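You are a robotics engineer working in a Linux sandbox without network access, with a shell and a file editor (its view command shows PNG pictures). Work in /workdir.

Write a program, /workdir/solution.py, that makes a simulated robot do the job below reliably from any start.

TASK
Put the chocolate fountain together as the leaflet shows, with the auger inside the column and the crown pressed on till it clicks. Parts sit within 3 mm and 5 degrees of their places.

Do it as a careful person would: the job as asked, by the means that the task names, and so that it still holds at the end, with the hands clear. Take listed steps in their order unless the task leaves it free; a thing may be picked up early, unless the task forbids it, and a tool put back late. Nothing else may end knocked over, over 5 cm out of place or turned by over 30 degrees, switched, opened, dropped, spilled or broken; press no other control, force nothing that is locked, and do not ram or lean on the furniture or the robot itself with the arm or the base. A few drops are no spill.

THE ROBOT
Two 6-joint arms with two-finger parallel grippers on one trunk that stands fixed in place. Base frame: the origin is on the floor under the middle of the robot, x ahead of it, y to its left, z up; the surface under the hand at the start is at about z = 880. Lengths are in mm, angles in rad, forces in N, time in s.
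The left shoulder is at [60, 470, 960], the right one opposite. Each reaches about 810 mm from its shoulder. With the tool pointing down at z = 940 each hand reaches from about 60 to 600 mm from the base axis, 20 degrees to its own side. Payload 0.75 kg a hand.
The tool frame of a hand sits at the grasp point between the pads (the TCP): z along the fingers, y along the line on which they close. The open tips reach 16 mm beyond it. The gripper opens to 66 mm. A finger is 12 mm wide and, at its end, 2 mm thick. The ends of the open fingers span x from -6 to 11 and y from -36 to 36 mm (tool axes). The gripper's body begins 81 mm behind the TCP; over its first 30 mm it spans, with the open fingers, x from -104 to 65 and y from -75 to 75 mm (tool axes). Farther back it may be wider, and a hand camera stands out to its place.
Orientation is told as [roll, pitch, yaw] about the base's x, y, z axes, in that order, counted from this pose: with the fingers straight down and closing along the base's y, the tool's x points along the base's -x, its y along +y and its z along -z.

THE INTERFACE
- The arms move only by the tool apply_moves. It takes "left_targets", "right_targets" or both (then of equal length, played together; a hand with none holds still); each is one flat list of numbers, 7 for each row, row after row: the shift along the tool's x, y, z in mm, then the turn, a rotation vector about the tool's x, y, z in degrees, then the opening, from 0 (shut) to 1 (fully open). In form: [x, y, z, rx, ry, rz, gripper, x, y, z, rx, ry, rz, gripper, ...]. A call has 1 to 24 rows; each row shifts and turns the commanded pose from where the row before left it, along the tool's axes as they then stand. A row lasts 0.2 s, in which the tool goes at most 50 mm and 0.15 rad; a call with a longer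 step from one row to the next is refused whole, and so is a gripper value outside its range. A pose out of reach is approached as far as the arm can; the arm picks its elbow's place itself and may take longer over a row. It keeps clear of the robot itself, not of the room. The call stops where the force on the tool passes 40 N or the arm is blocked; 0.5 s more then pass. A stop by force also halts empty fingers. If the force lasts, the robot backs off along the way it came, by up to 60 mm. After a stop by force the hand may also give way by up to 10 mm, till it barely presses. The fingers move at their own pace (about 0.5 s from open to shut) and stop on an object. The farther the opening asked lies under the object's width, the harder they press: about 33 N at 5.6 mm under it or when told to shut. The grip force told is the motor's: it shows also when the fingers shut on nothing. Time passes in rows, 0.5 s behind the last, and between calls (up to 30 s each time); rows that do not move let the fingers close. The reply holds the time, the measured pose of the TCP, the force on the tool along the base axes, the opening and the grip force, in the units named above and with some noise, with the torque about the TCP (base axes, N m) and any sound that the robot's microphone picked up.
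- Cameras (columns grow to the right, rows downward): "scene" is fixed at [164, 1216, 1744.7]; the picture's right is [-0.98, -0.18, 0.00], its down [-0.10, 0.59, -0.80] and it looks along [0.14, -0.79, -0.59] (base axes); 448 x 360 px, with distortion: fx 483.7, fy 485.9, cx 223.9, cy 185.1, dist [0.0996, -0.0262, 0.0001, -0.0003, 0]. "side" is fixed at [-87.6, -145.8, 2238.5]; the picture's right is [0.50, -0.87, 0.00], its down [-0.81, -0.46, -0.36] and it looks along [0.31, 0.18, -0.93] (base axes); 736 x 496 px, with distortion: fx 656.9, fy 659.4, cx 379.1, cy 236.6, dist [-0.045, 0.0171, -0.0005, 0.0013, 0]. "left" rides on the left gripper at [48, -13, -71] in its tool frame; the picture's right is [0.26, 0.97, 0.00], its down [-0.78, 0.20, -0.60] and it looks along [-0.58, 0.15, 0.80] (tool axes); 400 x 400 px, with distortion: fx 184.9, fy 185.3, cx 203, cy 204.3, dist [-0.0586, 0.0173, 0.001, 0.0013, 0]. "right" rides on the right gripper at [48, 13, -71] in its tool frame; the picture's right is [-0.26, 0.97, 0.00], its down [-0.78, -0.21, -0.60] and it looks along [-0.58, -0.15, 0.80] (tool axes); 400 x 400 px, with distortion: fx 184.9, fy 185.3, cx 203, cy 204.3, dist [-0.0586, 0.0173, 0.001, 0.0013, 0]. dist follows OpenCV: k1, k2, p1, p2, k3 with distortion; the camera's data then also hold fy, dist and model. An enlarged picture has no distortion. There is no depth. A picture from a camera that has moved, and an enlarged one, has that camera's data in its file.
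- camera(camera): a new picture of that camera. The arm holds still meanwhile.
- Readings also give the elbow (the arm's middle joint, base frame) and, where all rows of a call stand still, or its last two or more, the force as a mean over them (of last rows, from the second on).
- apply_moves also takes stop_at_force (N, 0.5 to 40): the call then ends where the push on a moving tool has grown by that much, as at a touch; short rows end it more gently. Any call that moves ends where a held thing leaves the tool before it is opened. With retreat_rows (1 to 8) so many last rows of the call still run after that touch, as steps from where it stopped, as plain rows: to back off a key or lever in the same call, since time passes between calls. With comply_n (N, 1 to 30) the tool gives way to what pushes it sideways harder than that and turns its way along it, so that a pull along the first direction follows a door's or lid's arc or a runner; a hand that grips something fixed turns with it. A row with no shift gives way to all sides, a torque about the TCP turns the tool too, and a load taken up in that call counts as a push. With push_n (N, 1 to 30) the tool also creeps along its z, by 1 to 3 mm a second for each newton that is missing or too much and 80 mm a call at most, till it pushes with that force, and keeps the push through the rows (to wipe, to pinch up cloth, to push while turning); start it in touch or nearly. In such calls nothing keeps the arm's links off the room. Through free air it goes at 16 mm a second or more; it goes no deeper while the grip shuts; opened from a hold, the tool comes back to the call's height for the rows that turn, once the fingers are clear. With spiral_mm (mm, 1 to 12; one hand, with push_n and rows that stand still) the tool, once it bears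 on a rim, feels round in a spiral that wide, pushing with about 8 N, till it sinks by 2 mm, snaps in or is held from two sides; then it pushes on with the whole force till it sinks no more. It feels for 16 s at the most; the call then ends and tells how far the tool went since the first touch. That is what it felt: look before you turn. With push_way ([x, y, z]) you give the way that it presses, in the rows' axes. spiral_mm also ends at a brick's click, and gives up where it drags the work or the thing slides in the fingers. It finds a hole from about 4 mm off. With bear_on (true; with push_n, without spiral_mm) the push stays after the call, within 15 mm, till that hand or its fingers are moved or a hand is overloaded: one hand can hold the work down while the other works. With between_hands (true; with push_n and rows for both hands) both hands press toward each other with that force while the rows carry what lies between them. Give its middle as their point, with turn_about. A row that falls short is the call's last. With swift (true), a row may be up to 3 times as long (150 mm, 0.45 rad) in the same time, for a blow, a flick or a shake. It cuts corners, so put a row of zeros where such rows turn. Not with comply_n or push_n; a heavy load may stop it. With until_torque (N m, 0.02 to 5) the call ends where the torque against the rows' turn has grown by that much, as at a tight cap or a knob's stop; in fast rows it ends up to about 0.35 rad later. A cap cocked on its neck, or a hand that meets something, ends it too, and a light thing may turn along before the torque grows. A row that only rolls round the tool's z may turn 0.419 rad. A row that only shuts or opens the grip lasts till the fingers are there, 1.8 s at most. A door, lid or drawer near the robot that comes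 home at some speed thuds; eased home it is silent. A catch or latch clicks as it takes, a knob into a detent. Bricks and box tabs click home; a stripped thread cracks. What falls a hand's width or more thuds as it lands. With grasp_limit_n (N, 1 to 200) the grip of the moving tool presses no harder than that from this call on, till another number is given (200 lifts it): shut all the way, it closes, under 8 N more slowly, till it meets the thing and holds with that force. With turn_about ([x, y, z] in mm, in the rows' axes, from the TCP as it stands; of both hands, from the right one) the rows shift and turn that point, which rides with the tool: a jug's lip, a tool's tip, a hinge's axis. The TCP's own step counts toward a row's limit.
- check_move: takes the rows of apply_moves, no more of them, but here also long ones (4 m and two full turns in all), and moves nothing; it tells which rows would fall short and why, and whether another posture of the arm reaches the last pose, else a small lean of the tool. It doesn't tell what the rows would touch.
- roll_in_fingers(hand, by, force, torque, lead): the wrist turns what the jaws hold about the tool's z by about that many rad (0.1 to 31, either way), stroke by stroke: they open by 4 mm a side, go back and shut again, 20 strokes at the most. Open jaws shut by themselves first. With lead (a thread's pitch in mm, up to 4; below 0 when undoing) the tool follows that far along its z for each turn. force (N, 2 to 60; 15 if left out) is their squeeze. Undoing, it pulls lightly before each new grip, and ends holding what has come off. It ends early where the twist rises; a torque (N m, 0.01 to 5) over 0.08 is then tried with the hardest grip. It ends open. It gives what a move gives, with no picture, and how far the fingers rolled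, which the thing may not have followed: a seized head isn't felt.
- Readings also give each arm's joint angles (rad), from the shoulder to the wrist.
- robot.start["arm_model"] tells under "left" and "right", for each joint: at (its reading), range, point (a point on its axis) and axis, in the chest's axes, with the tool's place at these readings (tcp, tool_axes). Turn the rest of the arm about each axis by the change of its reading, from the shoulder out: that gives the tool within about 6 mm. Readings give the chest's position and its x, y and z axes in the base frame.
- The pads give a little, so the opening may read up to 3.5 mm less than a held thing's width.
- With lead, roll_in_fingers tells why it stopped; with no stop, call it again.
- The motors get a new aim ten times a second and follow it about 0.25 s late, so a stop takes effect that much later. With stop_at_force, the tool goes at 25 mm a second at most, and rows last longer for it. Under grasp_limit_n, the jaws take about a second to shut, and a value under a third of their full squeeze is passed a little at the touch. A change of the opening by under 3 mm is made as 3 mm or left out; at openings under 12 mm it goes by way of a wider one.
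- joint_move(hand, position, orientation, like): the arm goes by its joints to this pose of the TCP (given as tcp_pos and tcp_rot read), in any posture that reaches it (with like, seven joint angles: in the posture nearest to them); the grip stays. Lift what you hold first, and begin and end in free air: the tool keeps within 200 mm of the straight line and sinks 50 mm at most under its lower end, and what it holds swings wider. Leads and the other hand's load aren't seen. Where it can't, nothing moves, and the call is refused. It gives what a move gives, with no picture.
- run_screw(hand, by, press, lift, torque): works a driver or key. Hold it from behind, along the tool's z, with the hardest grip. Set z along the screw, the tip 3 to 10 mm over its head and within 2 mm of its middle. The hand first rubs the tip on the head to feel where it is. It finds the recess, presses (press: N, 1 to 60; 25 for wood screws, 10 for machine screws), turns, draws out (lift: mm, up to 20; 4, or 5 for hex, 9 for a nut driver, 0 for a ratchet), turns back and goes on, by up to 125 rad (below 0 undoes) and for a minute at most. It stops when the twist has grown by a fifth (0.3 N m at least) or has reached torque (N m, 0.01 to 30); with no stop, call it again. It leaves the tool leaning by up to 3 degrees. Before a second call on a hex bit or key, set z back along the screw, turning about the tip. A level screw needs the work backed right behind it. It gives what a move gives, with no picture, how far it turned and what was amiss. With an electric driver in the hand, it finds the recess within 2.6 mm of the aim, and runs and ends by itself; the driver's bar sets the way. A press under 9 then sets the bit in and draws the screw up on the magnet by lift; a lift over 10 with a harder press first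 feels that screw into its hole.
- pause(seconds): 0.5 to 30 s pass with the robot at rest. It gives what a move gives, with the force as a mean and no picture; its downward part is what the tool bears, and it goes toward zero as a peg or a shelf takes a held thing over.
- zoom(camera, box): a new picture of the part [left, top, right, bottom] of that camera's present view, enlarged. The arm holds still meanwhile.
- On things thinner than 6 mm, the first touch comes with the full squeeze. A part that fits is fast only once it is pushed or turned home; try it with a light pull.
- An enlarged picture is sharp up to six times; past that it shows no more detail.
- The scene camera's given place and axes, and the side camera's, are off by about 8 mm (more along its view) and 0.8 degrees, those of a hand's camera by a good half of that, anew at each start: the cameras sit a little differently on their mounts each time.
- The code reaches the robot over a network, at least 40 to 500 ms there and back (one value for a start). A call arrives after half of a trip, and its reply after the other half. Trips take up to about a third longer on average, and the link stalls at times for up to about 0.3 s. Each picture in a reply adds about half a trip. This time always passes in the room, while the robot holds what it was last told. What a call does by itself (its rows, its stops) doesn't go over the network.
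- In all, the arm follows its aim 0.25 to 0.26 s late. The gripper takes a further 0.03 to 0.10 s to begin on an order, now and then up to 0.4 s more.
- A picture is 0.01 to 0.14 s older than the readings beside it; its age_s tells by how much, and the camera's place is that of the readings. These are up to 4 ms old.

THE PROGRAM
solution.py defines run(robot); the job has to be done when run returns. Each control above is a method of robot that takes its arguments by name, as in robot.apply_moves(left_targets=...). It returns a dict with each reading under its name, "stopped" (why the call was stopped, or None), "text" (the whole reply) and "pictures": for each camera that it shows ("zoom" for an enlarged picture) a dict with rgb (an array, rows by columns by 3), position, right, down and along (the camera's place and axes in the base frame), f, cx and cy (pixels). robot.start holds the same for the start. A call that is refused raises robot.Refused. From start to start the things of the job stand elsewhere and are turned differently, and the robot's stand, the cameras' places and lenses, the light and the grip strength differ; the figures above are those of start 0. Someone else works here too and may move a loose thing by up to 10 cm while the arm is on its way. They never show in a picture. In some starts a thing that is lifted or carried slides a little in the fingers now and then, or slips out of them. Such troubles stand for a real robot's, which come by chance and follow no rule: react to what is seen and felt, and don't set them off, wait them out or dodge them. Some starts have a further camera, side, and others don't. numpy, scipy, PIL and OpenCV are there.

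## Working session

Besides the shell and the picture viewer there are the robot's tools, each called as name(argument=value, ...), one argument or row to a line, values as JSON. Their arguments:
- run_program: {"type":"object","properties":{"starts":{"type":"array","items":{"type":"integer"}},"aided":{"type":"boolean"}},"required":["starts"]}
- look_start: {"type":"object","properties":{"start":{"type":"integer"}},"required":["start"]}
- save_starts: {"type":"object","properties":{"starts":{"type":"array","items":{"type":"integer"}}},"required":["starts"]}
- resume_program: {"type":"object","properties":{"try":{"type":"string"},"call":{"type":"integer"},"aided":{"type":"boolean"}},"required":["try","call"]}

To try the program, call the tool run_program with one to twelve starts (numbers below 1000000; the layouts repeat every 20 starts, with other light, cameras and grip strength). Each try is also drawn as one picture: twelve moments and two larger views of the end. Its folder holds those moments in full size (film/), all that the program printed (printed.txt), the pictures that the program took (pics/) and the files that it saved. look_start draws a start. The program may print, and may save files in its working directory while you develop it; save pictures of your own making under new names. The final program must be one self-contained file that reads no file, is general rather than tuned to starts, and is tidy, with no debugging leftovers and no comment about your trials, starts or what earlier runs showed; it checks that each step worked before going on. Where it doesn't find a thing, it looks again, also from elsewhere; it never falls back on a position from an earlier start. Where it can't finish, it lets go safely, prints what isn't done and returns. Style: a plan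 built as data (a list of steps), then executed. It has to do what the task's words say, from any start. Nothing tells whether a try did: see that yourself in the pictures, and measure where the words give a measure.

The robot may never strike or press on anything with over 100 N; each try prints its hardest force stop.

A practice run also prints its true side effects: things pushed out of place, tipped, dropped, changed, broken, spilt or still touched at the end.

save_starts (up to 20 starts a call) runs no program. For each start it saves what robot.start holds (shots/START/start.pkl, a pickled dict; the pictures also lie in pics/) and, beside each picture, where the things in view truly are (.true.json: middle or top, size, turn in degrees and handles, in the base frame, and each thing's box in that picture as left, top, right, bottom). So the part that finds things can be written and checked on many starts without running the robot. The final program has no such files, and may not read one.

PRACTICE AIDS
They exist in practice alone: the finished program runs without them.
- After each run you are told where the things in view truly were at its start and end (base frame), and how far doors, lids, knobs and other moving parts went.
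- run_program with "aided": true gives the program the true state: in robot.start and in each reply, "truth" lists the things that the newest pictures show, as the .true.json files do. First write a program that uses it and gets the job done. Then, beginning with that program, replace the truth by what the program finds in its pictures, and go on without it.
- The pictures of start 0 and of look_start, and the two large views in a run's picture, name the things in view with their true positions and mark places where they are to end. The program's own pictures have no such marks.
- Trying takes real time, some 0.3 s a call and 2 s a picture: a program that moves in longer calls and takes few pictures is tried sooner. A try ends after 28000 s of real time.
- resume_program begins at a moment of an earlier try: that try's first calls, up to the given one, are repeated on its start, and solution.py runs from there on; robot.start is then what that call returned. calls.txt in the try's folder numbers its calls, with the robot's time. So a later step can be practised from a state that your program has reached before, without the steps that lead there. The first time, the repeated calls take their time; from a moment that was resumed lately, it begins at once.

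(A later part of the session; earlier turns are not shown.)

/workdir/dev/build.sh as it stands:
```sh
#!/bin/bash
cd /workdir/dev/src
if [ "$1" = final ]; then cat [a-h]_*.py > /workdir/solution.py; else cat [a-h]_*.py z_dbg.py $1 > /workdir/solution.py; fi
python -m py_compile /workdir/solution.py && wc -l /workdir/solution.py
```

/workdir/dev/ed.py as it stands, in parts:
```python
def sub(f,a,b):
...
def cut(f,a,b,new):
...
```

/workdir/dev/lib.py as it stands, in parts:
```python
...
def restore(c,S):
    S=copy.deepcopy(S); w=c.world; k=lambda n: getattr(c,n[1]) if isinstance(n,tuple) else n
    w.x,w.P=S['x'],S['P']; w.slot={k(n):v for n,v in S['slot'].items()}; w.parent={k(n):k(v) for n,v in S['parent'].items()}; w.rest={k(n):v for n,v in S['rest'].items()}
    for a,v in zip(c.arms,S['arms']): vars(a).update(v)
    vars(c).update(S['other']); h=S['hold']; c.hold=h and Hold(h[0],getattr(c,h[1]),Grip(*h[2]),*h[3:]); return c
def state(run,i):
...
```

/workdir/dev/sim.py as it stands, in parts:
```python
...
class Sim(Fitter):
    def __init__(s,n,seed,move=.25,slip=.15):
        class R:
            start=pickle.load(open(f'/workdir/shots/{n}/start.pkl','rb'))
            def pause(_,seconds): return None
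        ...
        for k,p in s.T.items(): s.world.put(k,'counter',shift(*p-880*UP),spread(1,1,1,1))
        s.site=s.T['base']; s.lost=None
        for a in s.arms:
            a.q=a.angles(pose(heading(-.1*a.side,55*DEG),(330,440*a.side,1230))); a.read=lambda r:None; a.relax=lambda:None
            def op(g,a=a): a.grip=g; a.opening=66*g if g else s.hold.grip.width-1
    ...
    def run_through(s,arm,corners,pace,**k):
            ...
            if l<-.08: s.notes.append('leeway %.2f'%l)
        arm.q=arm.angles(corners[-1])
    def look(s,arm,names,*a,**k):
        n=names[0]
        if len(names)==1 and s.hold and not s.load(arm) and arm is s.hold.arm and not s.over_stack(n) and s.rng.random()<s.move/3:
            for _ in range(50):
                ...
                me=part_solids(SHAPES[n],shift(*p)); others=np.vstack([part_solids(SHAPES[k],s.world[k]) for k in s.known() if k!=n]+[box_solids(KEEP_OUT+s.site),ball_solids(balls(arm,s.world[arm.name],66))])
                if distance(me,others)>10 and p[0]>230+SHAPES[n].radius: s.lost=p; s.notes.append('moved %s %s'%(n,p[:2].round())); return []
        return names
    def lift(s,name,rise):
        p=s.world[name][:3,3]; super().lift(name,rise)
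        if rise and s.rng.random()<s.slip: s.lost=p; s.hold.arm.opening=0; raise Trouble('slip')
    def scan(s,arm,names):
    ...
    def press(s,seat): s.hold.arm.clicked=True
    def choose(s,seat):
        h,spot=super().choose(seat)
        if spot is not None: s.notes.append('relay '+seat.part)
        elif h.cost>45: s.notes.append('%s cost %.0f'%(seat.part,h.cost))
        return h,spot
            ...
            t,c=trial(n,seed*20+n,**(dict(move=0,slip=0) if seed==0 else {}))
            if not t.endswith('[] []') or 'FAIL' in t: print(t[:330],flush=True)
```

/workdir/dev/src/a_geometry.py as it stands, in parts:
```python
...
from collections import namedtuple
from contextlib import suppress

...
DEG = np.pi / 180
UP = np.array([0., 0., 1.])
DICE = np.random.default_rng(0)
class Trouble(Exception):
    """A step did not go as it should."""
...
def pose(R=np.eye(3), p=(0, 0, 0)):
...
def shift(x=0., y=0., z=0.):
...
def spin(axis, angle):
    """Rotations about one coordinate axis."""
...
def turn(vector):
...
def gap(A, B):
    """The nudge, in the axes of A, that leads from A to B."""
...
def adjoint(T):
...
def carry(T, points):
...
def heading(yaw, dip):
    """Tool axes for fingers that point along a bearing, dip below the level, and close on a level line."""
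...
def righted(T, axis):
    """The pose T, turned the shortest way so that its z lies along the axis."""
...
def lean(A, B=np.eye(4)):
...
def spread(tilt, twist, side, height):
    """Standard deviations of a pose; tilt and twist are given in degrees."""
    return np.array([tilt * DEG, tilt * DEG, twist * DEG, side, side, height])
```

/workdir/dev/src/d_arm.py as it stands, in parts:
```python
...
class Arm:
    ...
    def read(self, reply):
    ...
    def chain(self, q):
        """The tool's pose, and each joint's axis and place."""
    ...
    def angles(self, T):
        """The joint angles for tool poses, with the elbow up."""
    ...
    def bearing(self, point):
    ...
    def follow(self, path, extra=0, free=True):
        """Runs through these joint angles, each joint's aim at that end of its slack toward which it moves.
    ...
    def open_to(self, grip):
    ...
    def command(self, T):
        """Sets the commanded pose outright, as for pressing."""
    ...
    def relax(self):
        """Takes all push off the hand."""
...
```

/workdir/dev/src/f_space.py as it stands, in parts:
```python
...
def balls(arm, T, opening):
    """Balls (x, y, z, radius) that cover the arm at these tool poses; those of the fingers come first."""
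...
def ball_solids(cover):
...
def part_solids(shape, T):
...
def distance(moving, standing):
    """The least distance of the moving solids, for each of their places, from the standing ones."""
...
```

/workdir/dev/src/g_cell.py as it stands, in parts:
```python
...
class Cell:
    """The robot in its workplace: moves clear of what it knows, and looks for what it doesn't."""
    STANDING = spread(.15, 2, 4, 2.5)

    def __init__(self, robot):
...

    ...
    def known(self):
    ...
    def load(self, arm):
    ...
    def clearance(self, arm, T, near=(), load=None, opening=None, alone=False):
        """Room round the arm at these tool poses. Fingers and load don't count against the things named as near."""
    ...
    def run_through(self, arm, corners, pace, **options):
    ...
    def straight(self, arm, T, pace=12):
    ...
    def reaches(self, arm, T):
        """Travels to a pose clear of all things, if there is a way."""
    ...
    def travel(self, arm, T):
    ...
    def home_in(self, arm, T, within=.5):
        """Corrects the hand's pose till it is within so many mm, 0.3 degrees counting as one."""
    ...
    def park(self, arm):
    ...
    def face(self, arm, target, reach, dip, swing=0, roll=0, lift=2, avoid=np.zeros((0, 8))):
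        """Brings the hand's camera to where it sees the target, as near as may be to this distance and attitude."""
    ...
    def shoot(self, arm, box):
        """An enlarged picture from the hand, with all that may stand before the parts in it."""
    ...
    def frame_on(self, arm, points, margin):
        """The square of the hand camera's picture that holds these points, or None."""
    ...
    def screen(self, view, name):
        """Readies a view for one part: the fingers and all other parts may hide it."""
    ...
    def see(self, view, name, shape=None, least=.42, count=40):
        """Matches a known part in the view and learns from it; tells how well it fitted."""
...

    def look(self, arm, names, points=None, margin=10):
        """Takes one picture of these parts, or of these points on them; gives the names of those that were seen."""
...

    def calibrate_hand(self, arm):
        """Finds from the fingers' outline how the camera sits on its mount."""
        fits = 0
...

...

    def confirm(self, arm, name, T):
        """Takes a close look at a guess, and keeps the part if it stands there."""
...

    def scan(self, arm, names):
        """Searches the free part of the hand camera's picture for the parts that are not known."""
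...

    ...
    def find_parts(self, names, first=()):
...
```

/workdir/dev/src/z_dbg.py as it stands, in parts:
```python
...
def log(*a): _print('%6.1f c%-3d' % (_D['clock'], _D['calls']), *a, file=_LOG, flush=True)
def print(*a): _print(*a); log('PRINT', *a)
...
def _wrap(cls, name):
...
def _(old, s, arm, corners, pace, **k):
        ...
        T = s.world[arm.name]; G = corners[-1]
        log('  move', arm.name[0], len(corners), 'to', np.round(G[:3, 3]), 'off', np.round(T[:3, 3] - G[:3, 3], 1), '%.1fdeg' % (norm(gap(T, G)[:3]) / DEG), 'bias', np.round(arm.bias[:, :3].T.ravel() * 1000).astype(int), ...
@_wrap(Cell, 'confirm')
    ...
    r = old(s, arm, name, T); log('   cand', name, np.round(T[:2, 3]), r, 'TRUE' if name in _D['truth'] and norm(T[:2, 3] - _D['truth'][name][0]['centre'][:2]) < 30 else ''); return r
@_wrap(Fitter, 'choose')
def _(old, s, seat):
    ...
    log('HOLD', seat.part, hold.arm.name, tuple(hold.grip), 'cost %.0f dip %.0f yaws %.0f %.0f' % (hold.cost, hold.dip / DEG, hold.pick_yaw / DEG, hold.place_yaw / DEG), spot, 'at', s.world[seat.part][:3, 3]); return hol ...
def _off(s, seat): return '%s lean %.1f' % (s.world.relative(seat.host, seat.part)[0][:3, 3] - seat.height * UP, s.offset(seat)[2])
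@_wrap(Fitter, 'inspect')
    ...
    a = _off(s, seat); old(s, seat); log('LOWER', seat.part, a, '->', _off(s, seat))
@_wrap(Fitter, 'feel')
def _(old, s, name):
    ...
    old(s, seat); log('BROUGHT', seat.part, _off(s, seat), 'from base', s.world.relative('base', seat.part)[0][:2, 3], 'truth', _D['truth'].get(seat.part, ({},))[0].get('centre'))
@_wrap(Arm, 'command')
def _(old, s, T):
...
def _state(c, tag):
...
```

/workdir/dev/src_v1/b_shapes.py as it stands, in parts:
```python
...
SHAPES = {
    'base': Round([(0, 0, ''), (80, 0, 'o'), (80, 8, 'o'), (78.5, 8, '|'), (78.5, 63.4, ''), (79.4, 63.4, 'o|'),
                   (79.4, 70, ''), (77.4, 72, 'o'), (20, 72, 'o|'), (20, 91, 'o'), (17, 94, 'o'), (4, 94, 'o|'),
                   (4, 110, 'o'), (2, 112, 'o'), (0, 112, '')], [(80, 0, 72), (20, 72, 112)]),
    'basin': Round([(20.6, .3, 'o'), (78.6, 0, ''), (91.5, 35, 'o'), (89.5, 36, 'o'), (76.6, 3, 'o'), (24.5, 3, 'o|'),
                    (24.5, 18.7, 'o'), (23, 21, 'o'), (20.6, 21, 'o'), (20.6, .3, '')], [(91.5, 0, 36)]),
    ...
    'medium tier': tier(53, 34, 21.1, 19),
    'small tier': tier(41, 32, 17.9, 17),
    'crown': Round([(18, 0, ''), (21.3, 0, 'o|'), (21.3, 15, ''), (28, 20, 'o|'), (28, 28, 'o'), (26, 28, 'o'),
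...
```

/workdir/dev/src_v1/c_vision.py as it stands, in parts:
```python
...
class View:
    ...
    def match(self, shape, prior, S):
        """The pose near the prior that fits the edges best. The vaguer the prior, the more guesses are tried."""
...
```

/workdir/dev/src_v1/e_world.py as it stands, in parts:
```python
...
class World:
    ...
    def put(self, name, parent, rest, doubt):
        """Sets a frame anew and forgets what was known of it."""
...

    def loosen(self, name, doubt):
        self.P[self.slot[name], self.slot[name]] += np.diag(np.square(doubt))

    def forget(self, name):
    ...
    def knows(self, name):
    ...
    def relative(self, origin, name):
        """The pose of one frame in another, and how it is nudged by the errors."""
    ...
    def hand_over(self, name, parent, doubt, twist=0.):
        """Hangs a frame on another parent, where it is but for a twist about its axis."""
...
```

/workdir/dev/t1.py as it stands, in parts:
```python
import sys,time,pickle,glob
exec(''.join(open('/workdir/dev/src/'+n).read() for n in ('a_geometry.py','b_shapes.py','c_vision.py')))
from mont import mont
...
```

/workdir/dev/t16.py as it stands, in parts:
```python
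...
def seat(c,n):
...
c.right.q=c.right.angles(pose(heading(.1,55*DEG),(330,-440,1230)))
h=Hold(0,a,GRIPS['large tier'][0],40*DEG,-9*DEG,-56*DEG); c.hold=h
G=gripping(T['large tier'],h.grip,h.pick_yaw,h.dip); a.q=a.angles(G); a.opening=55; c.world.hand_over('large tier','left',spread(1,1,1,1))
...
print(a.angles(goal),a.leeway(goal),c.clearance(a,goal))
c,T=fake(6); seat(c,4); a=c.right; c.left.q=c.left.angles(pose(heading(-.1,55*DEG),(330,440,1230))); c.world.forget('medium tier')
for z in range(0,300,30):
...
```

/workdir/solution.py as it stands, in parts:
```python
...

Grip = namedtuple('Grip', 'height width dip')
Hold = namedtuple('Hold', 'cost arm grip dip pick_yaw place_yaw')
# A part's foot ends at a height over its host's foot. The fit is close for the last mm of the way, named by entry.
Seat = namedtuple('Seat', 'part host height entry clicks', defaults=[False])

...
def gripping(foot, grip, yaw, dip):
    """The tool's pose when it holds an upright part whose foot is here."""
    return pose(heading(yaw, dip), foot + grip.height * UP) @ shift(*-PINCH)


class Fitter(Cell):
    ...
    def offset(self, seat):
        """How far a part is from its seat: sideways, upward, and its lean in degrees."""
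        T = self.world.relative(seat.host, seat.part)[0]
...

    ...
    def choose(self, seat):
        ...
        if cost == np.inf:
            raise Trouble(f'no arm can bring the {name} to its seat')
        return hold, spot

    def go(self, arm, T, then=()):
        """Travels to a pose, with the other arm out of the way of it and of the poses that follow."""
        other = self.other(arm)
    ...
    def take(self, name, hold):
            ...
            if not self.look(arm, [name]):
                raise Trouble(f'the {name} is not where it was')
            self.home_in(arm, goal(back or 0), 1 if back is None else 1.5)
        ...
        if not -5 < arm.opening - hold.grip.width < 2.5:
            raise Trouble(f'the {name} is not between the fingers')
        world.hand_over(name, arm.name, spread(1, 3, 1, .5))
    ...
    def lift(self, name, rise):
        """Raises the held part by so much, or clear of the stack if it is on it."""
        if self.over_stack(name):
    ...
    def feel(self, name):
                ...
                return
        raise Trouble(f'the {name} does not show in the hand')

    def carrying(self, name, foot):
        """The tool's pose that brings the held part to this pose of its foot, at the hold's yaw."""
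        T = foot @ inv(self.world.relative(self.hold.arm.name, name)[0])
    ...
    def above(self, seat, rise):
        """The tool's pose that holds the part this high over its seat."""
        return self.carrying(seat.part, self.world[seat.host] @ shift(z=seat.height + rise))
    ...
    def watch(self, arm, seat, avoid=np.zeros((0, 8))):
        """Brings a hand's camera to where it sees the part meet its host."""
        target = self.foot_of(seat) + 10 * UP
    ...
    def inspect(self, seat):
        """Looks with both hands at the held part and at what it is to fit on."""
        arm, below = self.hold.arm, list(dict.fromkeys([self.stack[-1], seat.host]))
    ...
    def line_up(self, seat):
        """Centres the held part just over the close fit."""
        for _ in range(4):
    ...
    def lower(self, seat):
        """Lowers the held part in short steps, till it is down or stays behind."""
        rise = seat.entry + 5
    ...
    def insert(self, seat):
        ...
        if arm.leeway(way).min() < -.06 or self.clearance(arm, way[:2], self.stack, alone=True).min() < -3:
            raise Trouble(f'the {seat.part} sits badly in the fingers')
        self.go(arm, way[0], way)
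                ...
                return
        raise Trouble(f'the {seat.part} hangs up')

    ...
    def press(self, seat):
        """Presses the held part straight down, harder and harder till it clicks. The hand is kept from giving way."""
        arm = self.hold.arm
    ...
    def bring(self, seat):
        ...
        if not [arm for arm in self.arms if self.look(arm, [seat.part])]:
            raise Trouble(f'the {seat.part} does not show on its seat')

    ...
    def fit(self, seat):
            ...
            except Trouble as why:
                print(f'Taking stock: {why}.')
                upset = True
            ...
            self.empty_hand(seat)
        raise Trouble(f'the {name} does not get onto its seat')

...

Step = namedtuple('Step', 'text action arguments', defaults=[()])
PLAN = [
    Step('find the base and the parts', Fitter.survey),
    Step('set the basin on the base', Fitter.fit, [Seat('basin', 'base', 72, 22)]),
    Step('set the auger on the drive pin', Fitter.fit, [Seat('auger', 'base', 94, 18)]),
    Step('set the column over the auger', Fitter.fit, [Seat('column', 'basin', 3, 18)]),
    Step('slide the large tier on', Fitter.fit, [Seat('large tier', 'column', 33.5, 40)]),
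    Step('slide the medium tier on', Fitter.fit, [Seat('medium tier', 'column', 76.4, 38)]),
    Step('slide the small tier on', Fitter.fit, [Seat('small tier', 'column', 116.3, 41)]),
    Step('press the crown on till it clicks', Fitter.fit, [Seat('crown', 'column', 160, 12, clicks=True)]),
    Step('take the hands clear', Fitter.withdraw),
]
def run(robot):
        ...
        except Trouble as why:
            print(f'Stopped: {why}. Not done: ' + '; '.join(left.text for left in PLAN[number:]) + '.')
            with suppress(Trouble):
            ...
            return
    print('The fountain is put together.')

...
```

```bash
cd /workdir/dev; cat > src/h_job.py <<'EOF'
# ---------------------------------------------------------------------------------------------------------- handling

Grip = namedtuple('Grip', 'height width dip')
Hold = namedtuple('Hold', 'cost part arm grip dip pick_yaw place_yaw')

PINCH = np.array([3.4, 0, 8])
STAND_OFF, HOVER = 70, 15
GRIPS = {
    'basin': [Grip(13, 49, 62)],
    'auger': [Grip(57, 25.5, 38), Grip(88, 25.5, 38), Grip(120, 25.5, 38)],
    'column': [Grip(75, 47.4, 25), Grip(112, 41, 25), Grip(35, 56, 25)],
    'large tier': [Grip(30.5, 55, 36)],
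    'medium tier': [Grip(28.5, 48.6, 36)],
    'small tier': [Grip(26.5, 42.2, 38)],
    'crown': [Grip(23, 56, 42)],
}


def gripping(foot, grip, yaw, dip):
    """The tool's pose when it holds an upright part whose foot is here."""
    return pose(heading(yaw, dip), foot + grip.height * UP) @ shift(*-PINCH)


class Handler(Cell):
    """Picks parts up, carries them and sets them down."""

    def __init__(self, robot):
        super().__init__(robot)
        self.stack, self.vacated = ['base'], []
        self.hold, self.handled, self.troubles = None, None, 0

    def stack_top(self):
        return max(self.world[name][2, 3] + SHAPES[name].height for name in self.stack)

    def over_stack(self, point):
        return norm((point - self.site)[:2]) < 45

    def spots(self, name):
        """Level places with room for a part: where parts stood that are about as wide, or wider."""
        return [spot for spot, radius in self.vacated if SHAPES[name].radius <= max(radius, 42)]

    def attitudes(self, arm, name, grip, dips, foot):
        """For each dip, the cost and the yaw of the best way to handle a part with its foot here, and over there."""
        near, rise = (self.stack, self.stack_top() + HOVER - foot[2]) if self.over_stack(foot) else (['counter'], 50)
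        swings = np.arange(-84, 85, 7)
        yaws = arm.bearing(foot) + swings * DEG
        T = gripping(foot, grip, yaws, dips[:, None])
        lifted, backed = np.array([shift(z=rise * share) @ T for share in (0, .5, 1)]), T @ shift(z=-STAND_OFF)
        leeway = np.minimum(arm.leeway(lifted).min(0), arm.leeway(backed))
        able = leeway > -.08
        T, lifted, backed = T[able], lifted[:, able], backed[able]
        own = distance(ball_solids(balls(arm, T, 0))[..., 8:, :], part_solids(SHAPES[name], shift(*foot))) + 4
        room = np.full(able.shape, -10.)
        room[able] = np.min([*self.clearance(arm, lifted, near, (name, inv(T) @ shift(*foot)), 66, True), own,
                             self.clearance(arm, backed, near, (name, inv(backed) @ shift(*foot)), 66, True)], 0)
        cost = .1 * abs(swings) + 50 * np.exp(-room / 6) + 40 * np.exp(-leeway / .08)
        cost = np.where(room > -5, cost + DICE.uniform(0, 2 * self.troubles, cost.shape), np.inf)
        return cost.min(1), yaws[cost.argmin(1)]

    def best_hold(self, name, end):
        """The best way for one arm to take a part from where it stands to this place of its foot."""
        holds = []
        for arm, (rank, grip) in itertools.product(self.arms, enumerate(GRIPS[name])):
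            dips = (grip.dip + np.arange(-20, 29, 4)) * DEG
            pick_costs, pick_yaws = self.attitudes(arm, name, grip, dips, self.world[name][:3, 3])
            place_costs, place_yaws = self.attitudes(arm, name, grip, dips, end)
            costs = pick_costs + place_costs + .5 * abs(dips / DEG - grip.dip) + 12 * rank
            best = costs.argmin()
            holds.append(Hold(costs[best], name, arm, grip, dips[best], pick_yaws[best], place_yaws[best]))
        return min(holds, key=lambda hold: hold.cost)

    def choose(self, name, end):
        """The hold for the next move. If the part is hard to bring to its end in one go, it or a neighbour goes to a
        vacated spot first; that spot is given too."""
        world, direct = self.world, self.best_hold(name, end)
        options = [(direct.cost, direct, None)]
        loose = [part for part in self.known() if part not in self.stack]
        for part in sorted(loose, key=lambda part: norm((world[part] - world[name])[:2, 3]))[:4]:
            for spot in self.spots(part) if min(option[0] for option in options) > 45 else ():
                first = self.best_hold(part, spot)
                if first.cost < direct.cost:
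                    with world.supposing(part, shift(*spot)):
                        options.append((first.cost + self.best_hold(name, end).cost + 15, first, spot))
        cost, hold, spot = min(options, key=lambda option: option[0])
        if cost == np.inf:
            raise Trouble(f'no arm can bring the {name} to its seat')
        return hold, spot

    def go(self, arm, T, then=()):
        """Travels to a pose, with the other arm out of the way of it and of the poses that follow."""
        other = self.other(arm)
        needed = ball_solids(balls(arm, np.array([T, *then]), 66))
        if distance(needed, ball_solids(balls(other, self.world[other.name], 66))).min() < 55:
            self.park(other)
        if not self.reaches(arm, T):
            self.park(other)
            self.travel(arm, T)

    def take(self, hold):
        arm, name, world = hold.arm, hold.part, self.world

        def goal(back):
            return gripping(world[name][:3, 3], hold.grip, hold.pick_yaw, hold.dip) @ shift(z=-back)
        arm.grip = min(1, (hold.grip.width + 26) / 66)
        self.go(arm, goal(STAND_OFF), [goal(0)])
        self.hold, self.handled = hold, name
        world.loosen(name, spread(.1, 30, 5, .5))
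        for back, within in ((34, 1.5), (0, 1.5), (0, 1)):
            if not self.look(arm, [name]):
                raise Trouble(f'the {name} is not where it was')
            self.home_in(arm, goal(back), within)
        foot = world[name][:3, 3]
        if not self.over_stack(foot) and all(norm(foot - spot) > 15 for spot in self.spots(name)):
            self.vacated.append((foot, SHAPES[name].radius))
        arm.open_to(0)
        world.hand_over(name, arm.name, spread(1, 3, 1, .5))
        if not -5 < arm.opening - hold.grip.width < 2.5:
            raise Trouble(f'the {name} is not between the fingers')
        self.lift(50)
        self.feel()

    def lift(self, rise):
        """Raises the held part by so much, or clear of the stack if it is on it."""
        arm, foot = self.hold.arm, self.world[self.hold.part][:3, 3]
        if self.over_stack(foot):
            rise = max(self.stack_top() + HOVER - foot[2], 0)
        self.straight(arm, shift(z=rise) @ self.world[arm.name])

    def feel(self):
        """Finds how the held part sits in the fingers: about as before, or else slid down by some way."""
        arm, name, world = self.hold.arm, self.hold.part, self.world
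        pinch = carry(world.relative(name, arm.name)[0], PINCH[None])[0, 2]
        world.loosen(name, spread(.7, 2, .4, 2), pinch)
        if not self.look(arm, [name], least=.5):
            drops = np.arange(0, SHAPES[name].height - pinch + 12, 10)
            if not self.pick_out(arm, name, arm.name, [world[name] @ shift(z=-drop) for drop in drops]):
                raise Trouble(f'the {name} does not show in the hand')

    def carrying(self, foot):
        """The tool's pose that brings the held part to this pose of its foot, at the hold's yaw."""
        T = foot @ inv(self.world.relative(self.hold.arm.name, self.hold.part)[0])
        swing = self.hold.place_yaw - np.arctan2(-T[0, 1], T[1, 1])
        return foot @ pose(spin(2, swing)) @ inv(foot) @ T

    def set_down(self, spot, height):
        """Brings the held part to this height over a spot, lowers it till the counter stops it, and lets go."""
        arm, name, world = self.hold.arm, self.hold.part, self.world
        if norm(world[name][:2, 3] - spot[:2]) > 40:
            self.go(arm, self.carrying(shift(*spot + 50 * UP)))
            with suppress(Trouble):
                self.feel()
        self.home_in(arm, self.carrying(shift(*spot + height * UP)), 1.5)
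        while height > -12 and world[name][2, 3] - spot[2] - height < 6:
            height -= 3
            self.run_through(arm, [self.carrying(shift(*spot + height * UP))], 4, free=False)
        self.let_go('counter')
        self.stand(name, pose(righted(world[name], UP)[:3, :3], spot))
        if not self.look(arm, [name]):
            raise Trouble(f'the {name} does not stand where it was set down')

    def let_go(self, parent):
        """Opens the fingers and draws the hand back."""
        hold, arm, world = self.hold, self.hold.arm, self.world
        arm.relax()
        arm.open_to(max(arm.grip, min(1, (hold.grip.width + 22) / 66)))
        if self.load(arm):
            world.hand_over(hold.part, parent, spread(1, 5, 1, 1))
        self.hold = None
        for up, back in ((8, STAND_OFF), (30, 40), (50, 0)):
            T = shift(z=up) @ world[arm.name] @ shift(z=-back)
            if arm.leeway(T) > -.1:
                return self.straight(arm, T)

    def put_back(self):
        """Stands the held part on the best of the vacated spots."""
        hold, world = self.hold, self.world
        self.lift(12)
        with suppress(Trouble):
            self.feel()
        foot, options = world[hold.part][:3, 3], []
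        for spot in self.spots(hold.part):
            (cost,), (yaw,) = self.attitudes(hold.arm, hold.part, hold.grip, np.array([hold.dip]), spot)
            options.append((cost + norm((spot - foot)[:2]), yaw, spot))
        _, yaw, spot = min(options, key=lambda option: option[0])
        self.hold = hold._replace(place_yaw=yaw)
        self.set_down(spot, np.clip(foot[2] - spot[2], 10, 50))


# ----------------------------------------------------------------------------------------------------------- the job

# A part's foot ends at a height over its host's foot. The fit is close over the last mm of the way, given as entry.
Seat = namedtuple('Seat', 'part host height entry clicks', defaults=[False])


class Fitter(Handler):
    """Sets parts on their seats."""

    def foot_of(self, seat):
        return carry(self.world[seat.host], seat.height * UP[None])[0]

    def above(self, seat, rise):
        """The tool's pose that holds the part this high over its seat."""
        return self.carrying(self.world[seat.host] @ shift(z=seat.height + rise))

    def offset(self, seat):
        """How far a part is from its seat: sideways, upward, and its lean in degrees."""
        T = self.world.relative(seat.host, seat.part)[0]
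        return norm(T[:2, 3]), T[2, 3] - seat.height, lean(T) / DEG

    def seated(self, seat):
        side, rise, tilt = self.offset(seat)
        return side < 2.5 and abs(rise) < 2.7 and tilt < 4

    def clicked(self, seat):
        return seat.clicks and any(arm.clicked for arm in self.arms)

    def watch(self, arm, seat, avoid=np.zeros((0, 8))):
        """Brings a hand's camera to where it sees the part meet its host."""
        target = self.foot_of(seat) + 10 * UP
        return self.face(arm, target, 120 + .8 * SHAPES[seat.part].radius, 36, lift=15, avoid=avoid)

    def inspect(self, seat):
        """Looks with both hands at the held part and at what it is to fit on."""
        arm, below = self.hold.arm, list(dict.fromkeys([self.stack[-1], seat.host]))
        self.feel()
        for part in self.stack[1:]:
            self.world.loosen(part, spread(.05, .5, .2, .02))
        self.look(self.other(arm), below + [seat.part])
        self.look(arm, below)

    def line_up(self, seat):
        """Centres the held part just over the close fit."""
        for _ in range(4):
            self.straight(self.hold.arm, self.above(seat, seat.entry + 5), 6)
            self.inspect(seat)
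            side, _, tilt = self.offset(seat)
            if side < .7 and tilt < .8:
                return

    def lower(self, seat):
        """Lowers the held part in short steps, till it is down or stays behind."""
        rise = seat.entry + 5
        while rise > -5 and self.offset(seat)[1] > 1.2:
            step, before = 3 if rise > seat.entry - 5 else np.clip(rise - 1, 2, 10), self.offset(seat)[1]
            rise -= step
            self.run_through(self.hold.arm, [self.above(seat, rise)], 4, free=rise > seat.entry)
            now = self.offset(seat)[1]
            if now - rise > 7 or now - rise > 2.5 and before - now < .4 * step:
                break
        self.inspect(seat)

    def insert(self, seat):
        arm = self.hold.arm
        hover = self.stack_top() + HOVER - self.foot_of(seat)[2]
        way = np.array([self.above(seat, hover), self.above(seat, 0), self.above(seat, 0) @ shift(z=-STAND_OFF)])
        if arm.leeway(way).min() < -.2 or self.clearance(arm, way[:2], self.stack, alone=True).min() < -7:
            raise Trouble(f'the {seat.part} sits badly in the fingers')
        self.go(arm, way[0], way)
        self.watch(self.other(arm), seat, ball_solids(balls(arm, way, 66)).reshape(-1, 8))
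        for rise in np.linspace(hover, seat.entry + 5, int((hover - seat.entry) / 40) + 2)[:-1]:
            self.home_in(arm, self.above(seat, rise), 2)
            self.inspect(seat)
        for _ in range(6):
            self.line_up(seat)
            self.lower(seat)
            if self.offset(seat)[1] < 2.7 or self.clicked(seat):
                return
        raise Trouble(f'the {seat.part} hangs up')

    def press(self, seat):
        """Presses the held part straight down, harder and harder till it clicks. The hand is kept from giving way."""
        arm = self.hold.arm
        start = arm.chain(arm.q)[0]
        for _ in range(36):
            if self.clicked(seat) or arm.reply[arm.name + '_contact_force'][2] > 34:
                return
            now = arm.chain(arm.q)[0]
            arm.command(shift(*(start - now)[:2, 3], -3) @ arm.chain(arm.aim)[0] @ pose(turn(gap(now, start)[:3])))

    def advance(self, seat):
        """Brings the part onto its seat, or makes a move that opens the way for that."""
        hold, spot = self.choose(seat.part, self.foot_of(seat))
        self.take(hold)
        if spot is not None:
            return self.set_down(spot, 10)
        for arm in self.arms:
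            arm.clicked = False
        self.insert(seat)
        if seat.clicks:
            self.press(seat)
        self.let_go(seat.host)
        if not [arm for arm in self.arms if self.look(arm, [seat.part])]:
            raise Trouble(f'the {seat.part} does not show on its seat')

    def take_stock(self, seat):
        """Frees the working hand, and finds the part that was last handled: on the stack, or else on the counter."""
        world, name, hold = self.world, self.handled, self.hold
        if hold:
            hold.arm.read(self.robot.pause(seconds=1))
            if self.load(hold.arm) and hold.arm.opening > 8 and not (self.seated(seat) or self.clicked(seat)):
                return self.put_back()
            self.let_go('counter')
        last = [np.r_[world[name][:2, 3], self.site[2] + 30]] if world.knows(name) else []
        if last and self.over_stack(last[0]):
            poses = [world[seat.host] @ shift(z=seat.height + rise) for rise in range(0, seat.entry + 10, 9)]
            for arm in self.arms:
                if self.watch(arm, seat) and self.pick_out(arm, name, seat.host, poses):
                    return
        world.forget(name)
        self.find_parts([name], last)

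    def fit(self, seat):
        """Works on one part till it is seen on its seat. After a trouble it takes stock and goes on from there."""
        name, world, upset = seat.part, self.world, False
        self.handled, self.troubles = name, 0
        for _ in range(16):
            try:
                if upset or self.clicked(seat):
                    self.take_stock(seat)
                else:
                    self.advance(seat)
                upset = False
            except Trouble as why:
                print(f'Taking stock: {why}.')
                self.troubles, upset = self.troubles + 1, True
            if not upset and self.seated(seat) and self.clicked(seat) == seat.clicks:
                twist = gap(world[seat.host], world[name])[2]
                world.put(name, seat.host, pose(spin(2, twist), seat.height * UP),
                          spread(1 if name == 'auger' else .15, 10, .4, .3))
                return self.stack.append(name)
        raise Trouble(f'the {name} does not get onto its seat')

    def withdraw(self):
        """Puts down what a hand may still hold, and takes both hands clear of the fountain."""
        if self.hold and self.load(self.hold.arm):
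            with suppress(Trouble):
                self.put_back()
        if self.hold:
            self.let_go('counter')
        for arm in self.arms:
            self.park(arm)


Step = namedtuple('Step', 'text action arguments', defaults=[()])
PLAN = [
    Step('find the base and the parts', Fitter.survey),
    Step('set the basin on the base', Fitter.fit, [Seat('basin', 'base', 72, 22)]),
    Step('set the auger on the drive pin', Fitter.fit, [Seat('auger', 'base', 94, 18)]),
    Step('set the column over the auger', Fitter.fit, [Seat('column', 'basin', 3, 18)]),
    Step('slide the large tier on', Fitter.fit, [Seat('large tier', 'column', 33.5, 40)]),
    Step('slide the medium tier on', Fitter.fit, [Seat('medium tier', 'column', 76.4, 38)]),
    Step('slide the small tier on', Fitter.fit, [Seat('small tier', 'column', 116.3, 41)]),
    Step('press the crown on till it clicks', Fitter.fit, [Seat('crown', 'column', 160, 12, clicks=True)]),
    Step('take the hands clear', Fitter.withdraw),
]


def run(robot):
    fitter = Fitter(robot)
    for number, step in enumerate(PLAN):
        try:
            step.action(fitter, *step.arguments)
        except Trouble as why:
            print(f'Stopped: {why}. Not done: ' + '; '.join(left.text for left in PLAN[number:]) + '.')
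            with suppress(Trouble):
                fitter.withdraw()
            return
    print('The fountain is put together.')
EOF
python - <<'EOF'
from ed import *
sub('a_geometry.py',"from contextlib import suppress","from contextlib import contextmanager, suppress")
sub('a_geometry.py','''    return np.array([tilt * DEG, tilt * DEG, twist * DEG, side, side, height])
''','''    return np.array([tilt * DEG, tilt * DEG, twist * DEG, side, side, height])


def covariance(doubt, pivot=0.):
    """The covariance of a pose with these standard deviations, when it tilts about a point this far up its axis."""
    A = adjoint(shift(z=pivot)) * doubt if pivot else np.diag(doubt)
    return A @ A.T
''')
sub('e_world.py','''    def loosen(self, name, doubt):
        self.P[self.slot[name], self.slot[name]] += np.diag(np.square(doubt))
''','''    def loosen(self, name, doubt, pivot=0.):
        self.P[self.slot[name], self.slot[name]] += covariance(doubt, pivot)

    @contextmanager
    def supposing(self, name, T):
        """Has a frame at this pose for a while."""
        rest = self.rest[name]
        self.rest[name] = inv(self[self.parent[name]]) @ T
        yield
        self.rest[name] = rest
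''')
cut('g_cell.py',"    def look(self","    def calibrate_hand",'''    def picture_of(self, arm, points, margin):
        box = self.frame_on(arm, points, margin)
        return box and self.shoot(arm, box)

    def look(self, arm, names, margin=10, **demands):
        """Takes one picture of these parts; gives the names of those that were seen."""
        view = self.picture_of(arm, np.vstack([carry(self.world[name], SHAPES[name].hull) for name in names]), margin)
        return [name for name in names if view and self.see(view, name, **demands)]

    def pick_out(self, arm, name, parent, poses):
        """Matches a part from each of these rough poses, and keeps the best match if it is a good one."""
        world, shape = self.world, SHAPES[name]
        view = self.picture_of(arm, carry(np.array(poses), shape.hull).reshape(-1, 3), 14)
        if not view:
            return False
        self.screen(view, name)
        S = covariance(spread(5, 90 if isinstance(shape, Screw) else 1, 3, 5), shape.height / 2)
        matches = [view.match(shape, inv(world[arm.eye]) @ T, S) for T in poses]
        best = max((m for m in matches if m and m.count >= 50), key=lambda m: m.support, default=None)
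        if not best or best.support < .45:
            return False
        world.put(name, parent, world.relative(parent, arm.eye)[0] @ best.pose, spread(2, 10, 4, 4))
        return self.see(view, name) > 0

''')
cut('g_cell.py',"    def confirm(self","    def scan",'''    def stand(self, name, T):
        """Takes a part to stand on the counter at about this pose."""
        world = self.world
        doubt = spread(.15, 60 if isinstance(SHAPES[name], Screw) else 2, 4, 2.5)
        if name == 'base':
            T, doubt = shift(z=world['counter'][2, 3] - T[2, 3]) @ T, spread(.05, .1, 15, .05)
        world.put(name, 'counter', inv(world['counter']) @ T, doubt)

    def confirm(self, arm, name, T):
        """Takes a close look at a guess, and keeps the part if it stands there."""
        self.stand(name, T)
        if not self.look(arm, [name], 14, least=.48, count=70):
            self.world.forget(name)
        return self.world.knows(name)

''')
sub('g_cell.py',"    STANDING = spread(.15, 2, 4, 2.5)\n","")
cut('z_dbg.py',"@_wrap(Fitter, 'choose')","def _off",'''@_wrap(Handler, 'choose')
def _(old, s, name, end):
    _state(s, 'choose ' + name); hold, spot = old(s, name, end)
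    log('HOLD', hold.part, hold.arm.name, tuple(hold.grip), 'cost %.0f dip %.0f yaws %.0f %.0f' % (hold.cost, hold.dip / DEG, hold.pick_yaw / DEG, hold.place_yaw / DEG), spot, 'at', s.world[hold.part][:3, 3]); return hold, spot
@_wrap(Cell, 'pick_out')
def _(old, s, arm, name, *a):
    r = old(s, arm, name, *a); log('PICKOUT', name, r); return r
''')
cut('z_dbg.py',"@_wrap(Fitter, 'feel')","@_wrap(Arm, 'command')",'''@_wrap(Handler, 'feel')
def _(old, s):
    name = s.hold.part; A = s.world.relative(s.hold.arm.name, name)[0]; old(s); B = s.world.relative(s.hold.arm.name, name)[0]
    if lean(A, B) > 2 * DEG or norm(A[:3, 3] - B[:3, 3]) > 2.5: log('SLID', name, B[:3, 3] - A[:3, 3], '%.1fdeg' % (lean(A, B) / DEG))
@_wrap(Fitter, 'advance')
def _(old, s, seat):
    old(s, seat); log('BROUGHT', seat.part, _off(s, seat), 'from base', s.world.relative('base', seat.part)[0][:2, 3], 'truth', _D['truth'].get(seat.part, ({},))[0].get('centre'))
''')
s=open('lib.py').read().replace("Hold(h[0],getattr(c,h[1]),Grip(*h[2]),*h[3:])","Hold(h[0],h[1],getattr(c,h[2]),Grip(*h[3]),*h[4:])"); open('lib.py','w').write(s)
s=open('sim.py').read()
s=s.replace("not s.over_stack(n) and","not s.over_stack(s.world[n][:3,3]) and").replace("""    def lift(s,name,rise):
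        p=s.world[name][:3,3]; super().lift(name,rise)
        if rise and""","""    def lift(s,rise):
        p=s.world[s.hold.part][:3,3]; super().lift(rise)
        if rise>20 and""").replace("""    def choose(s,seat):
        h,spot=super().choose(seat)
        if spot is not None: s.notes.append('relay '+seat.part)
        elif h.cost>45: s.notes.append('%s cost %.0f'%(seat.part,h.cost))""","""    def choose(s,name,end):
        h,spot=super().choose(name,end)
        if spot is not None: s.notes.append('%s %s %.0f'%('relay' if h.part==name else 'clear',h.part,h.cost))
        elif h.cost>45: s.notes.append('%s cost %.0f'%(name,h.cost))""").replace("p[0]>230+SHAPES[n].radius","p[0]>s.site[0]-175+SHAPES[n].radius").replace("move=.25,slip=.15","move=.15,slip=.05")
s=s.replace("s.site=s.T['base']; s.lost=None","s.site=s.T['base']; s.lost=None\n        for k in s.T:\n            if k!='base' and move: s.world.rest[k]=shift(*s.rng.normal(0,2,3))@s.world.rest[k]")
s=s.replace("        arm.q=arm.angles(corners[-1])\n","        T=corners[-1].copy()\n        if s.load(arm) and not s.over_stack(T[:3,3]) and not k.get('free',True): T[2,3]+=max(0,882-(T@s.world.relative(arm.name,s.load(arm))[0])[2,3])\n        arm.q=arm.angles(T)\n")
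s=s.replace("if not t.endswith('[] []') or 'FAIL' in t:","if seed==0 and not t.endswith('[] []') or 'FAIL' in t or 'cost' in t or 'leeway' in t or 'watch' in t or '[] [' not in t:")
open('sim.py','w').write(s)
EOF
./build.sh; export OMP_NUM_THREADS=1 OPENBLAS_NUM_THREADS=1; (timeout 550 python sim.py 0 2 > s0.txt 2>&1) & timeout 550 python sim.py 2 4 > s1.txt 2>&1; wait; cat s0.txt s1.txt | cut -c1-250
```

```text
1429 /workdir/solution.py
 5/5 ok 12s [] ['relay column 33']
 6/6 ok 12s [] ['column cost 53']
 8/8 ok 11s [] ['relay small tier 9']
16/16 ok 10s [] ['relay small tier 10']
 6/46 ok 17s [] ['column cost 52', 'column cost 54']
17/57 ok 13s [] ['large tier cost 47']
 6/66 ok 10s [] ['column cost 49']
```

```bash
cd /workdir/dev; ./build.sh
```

```text
1429 /workdir/solution.py
```

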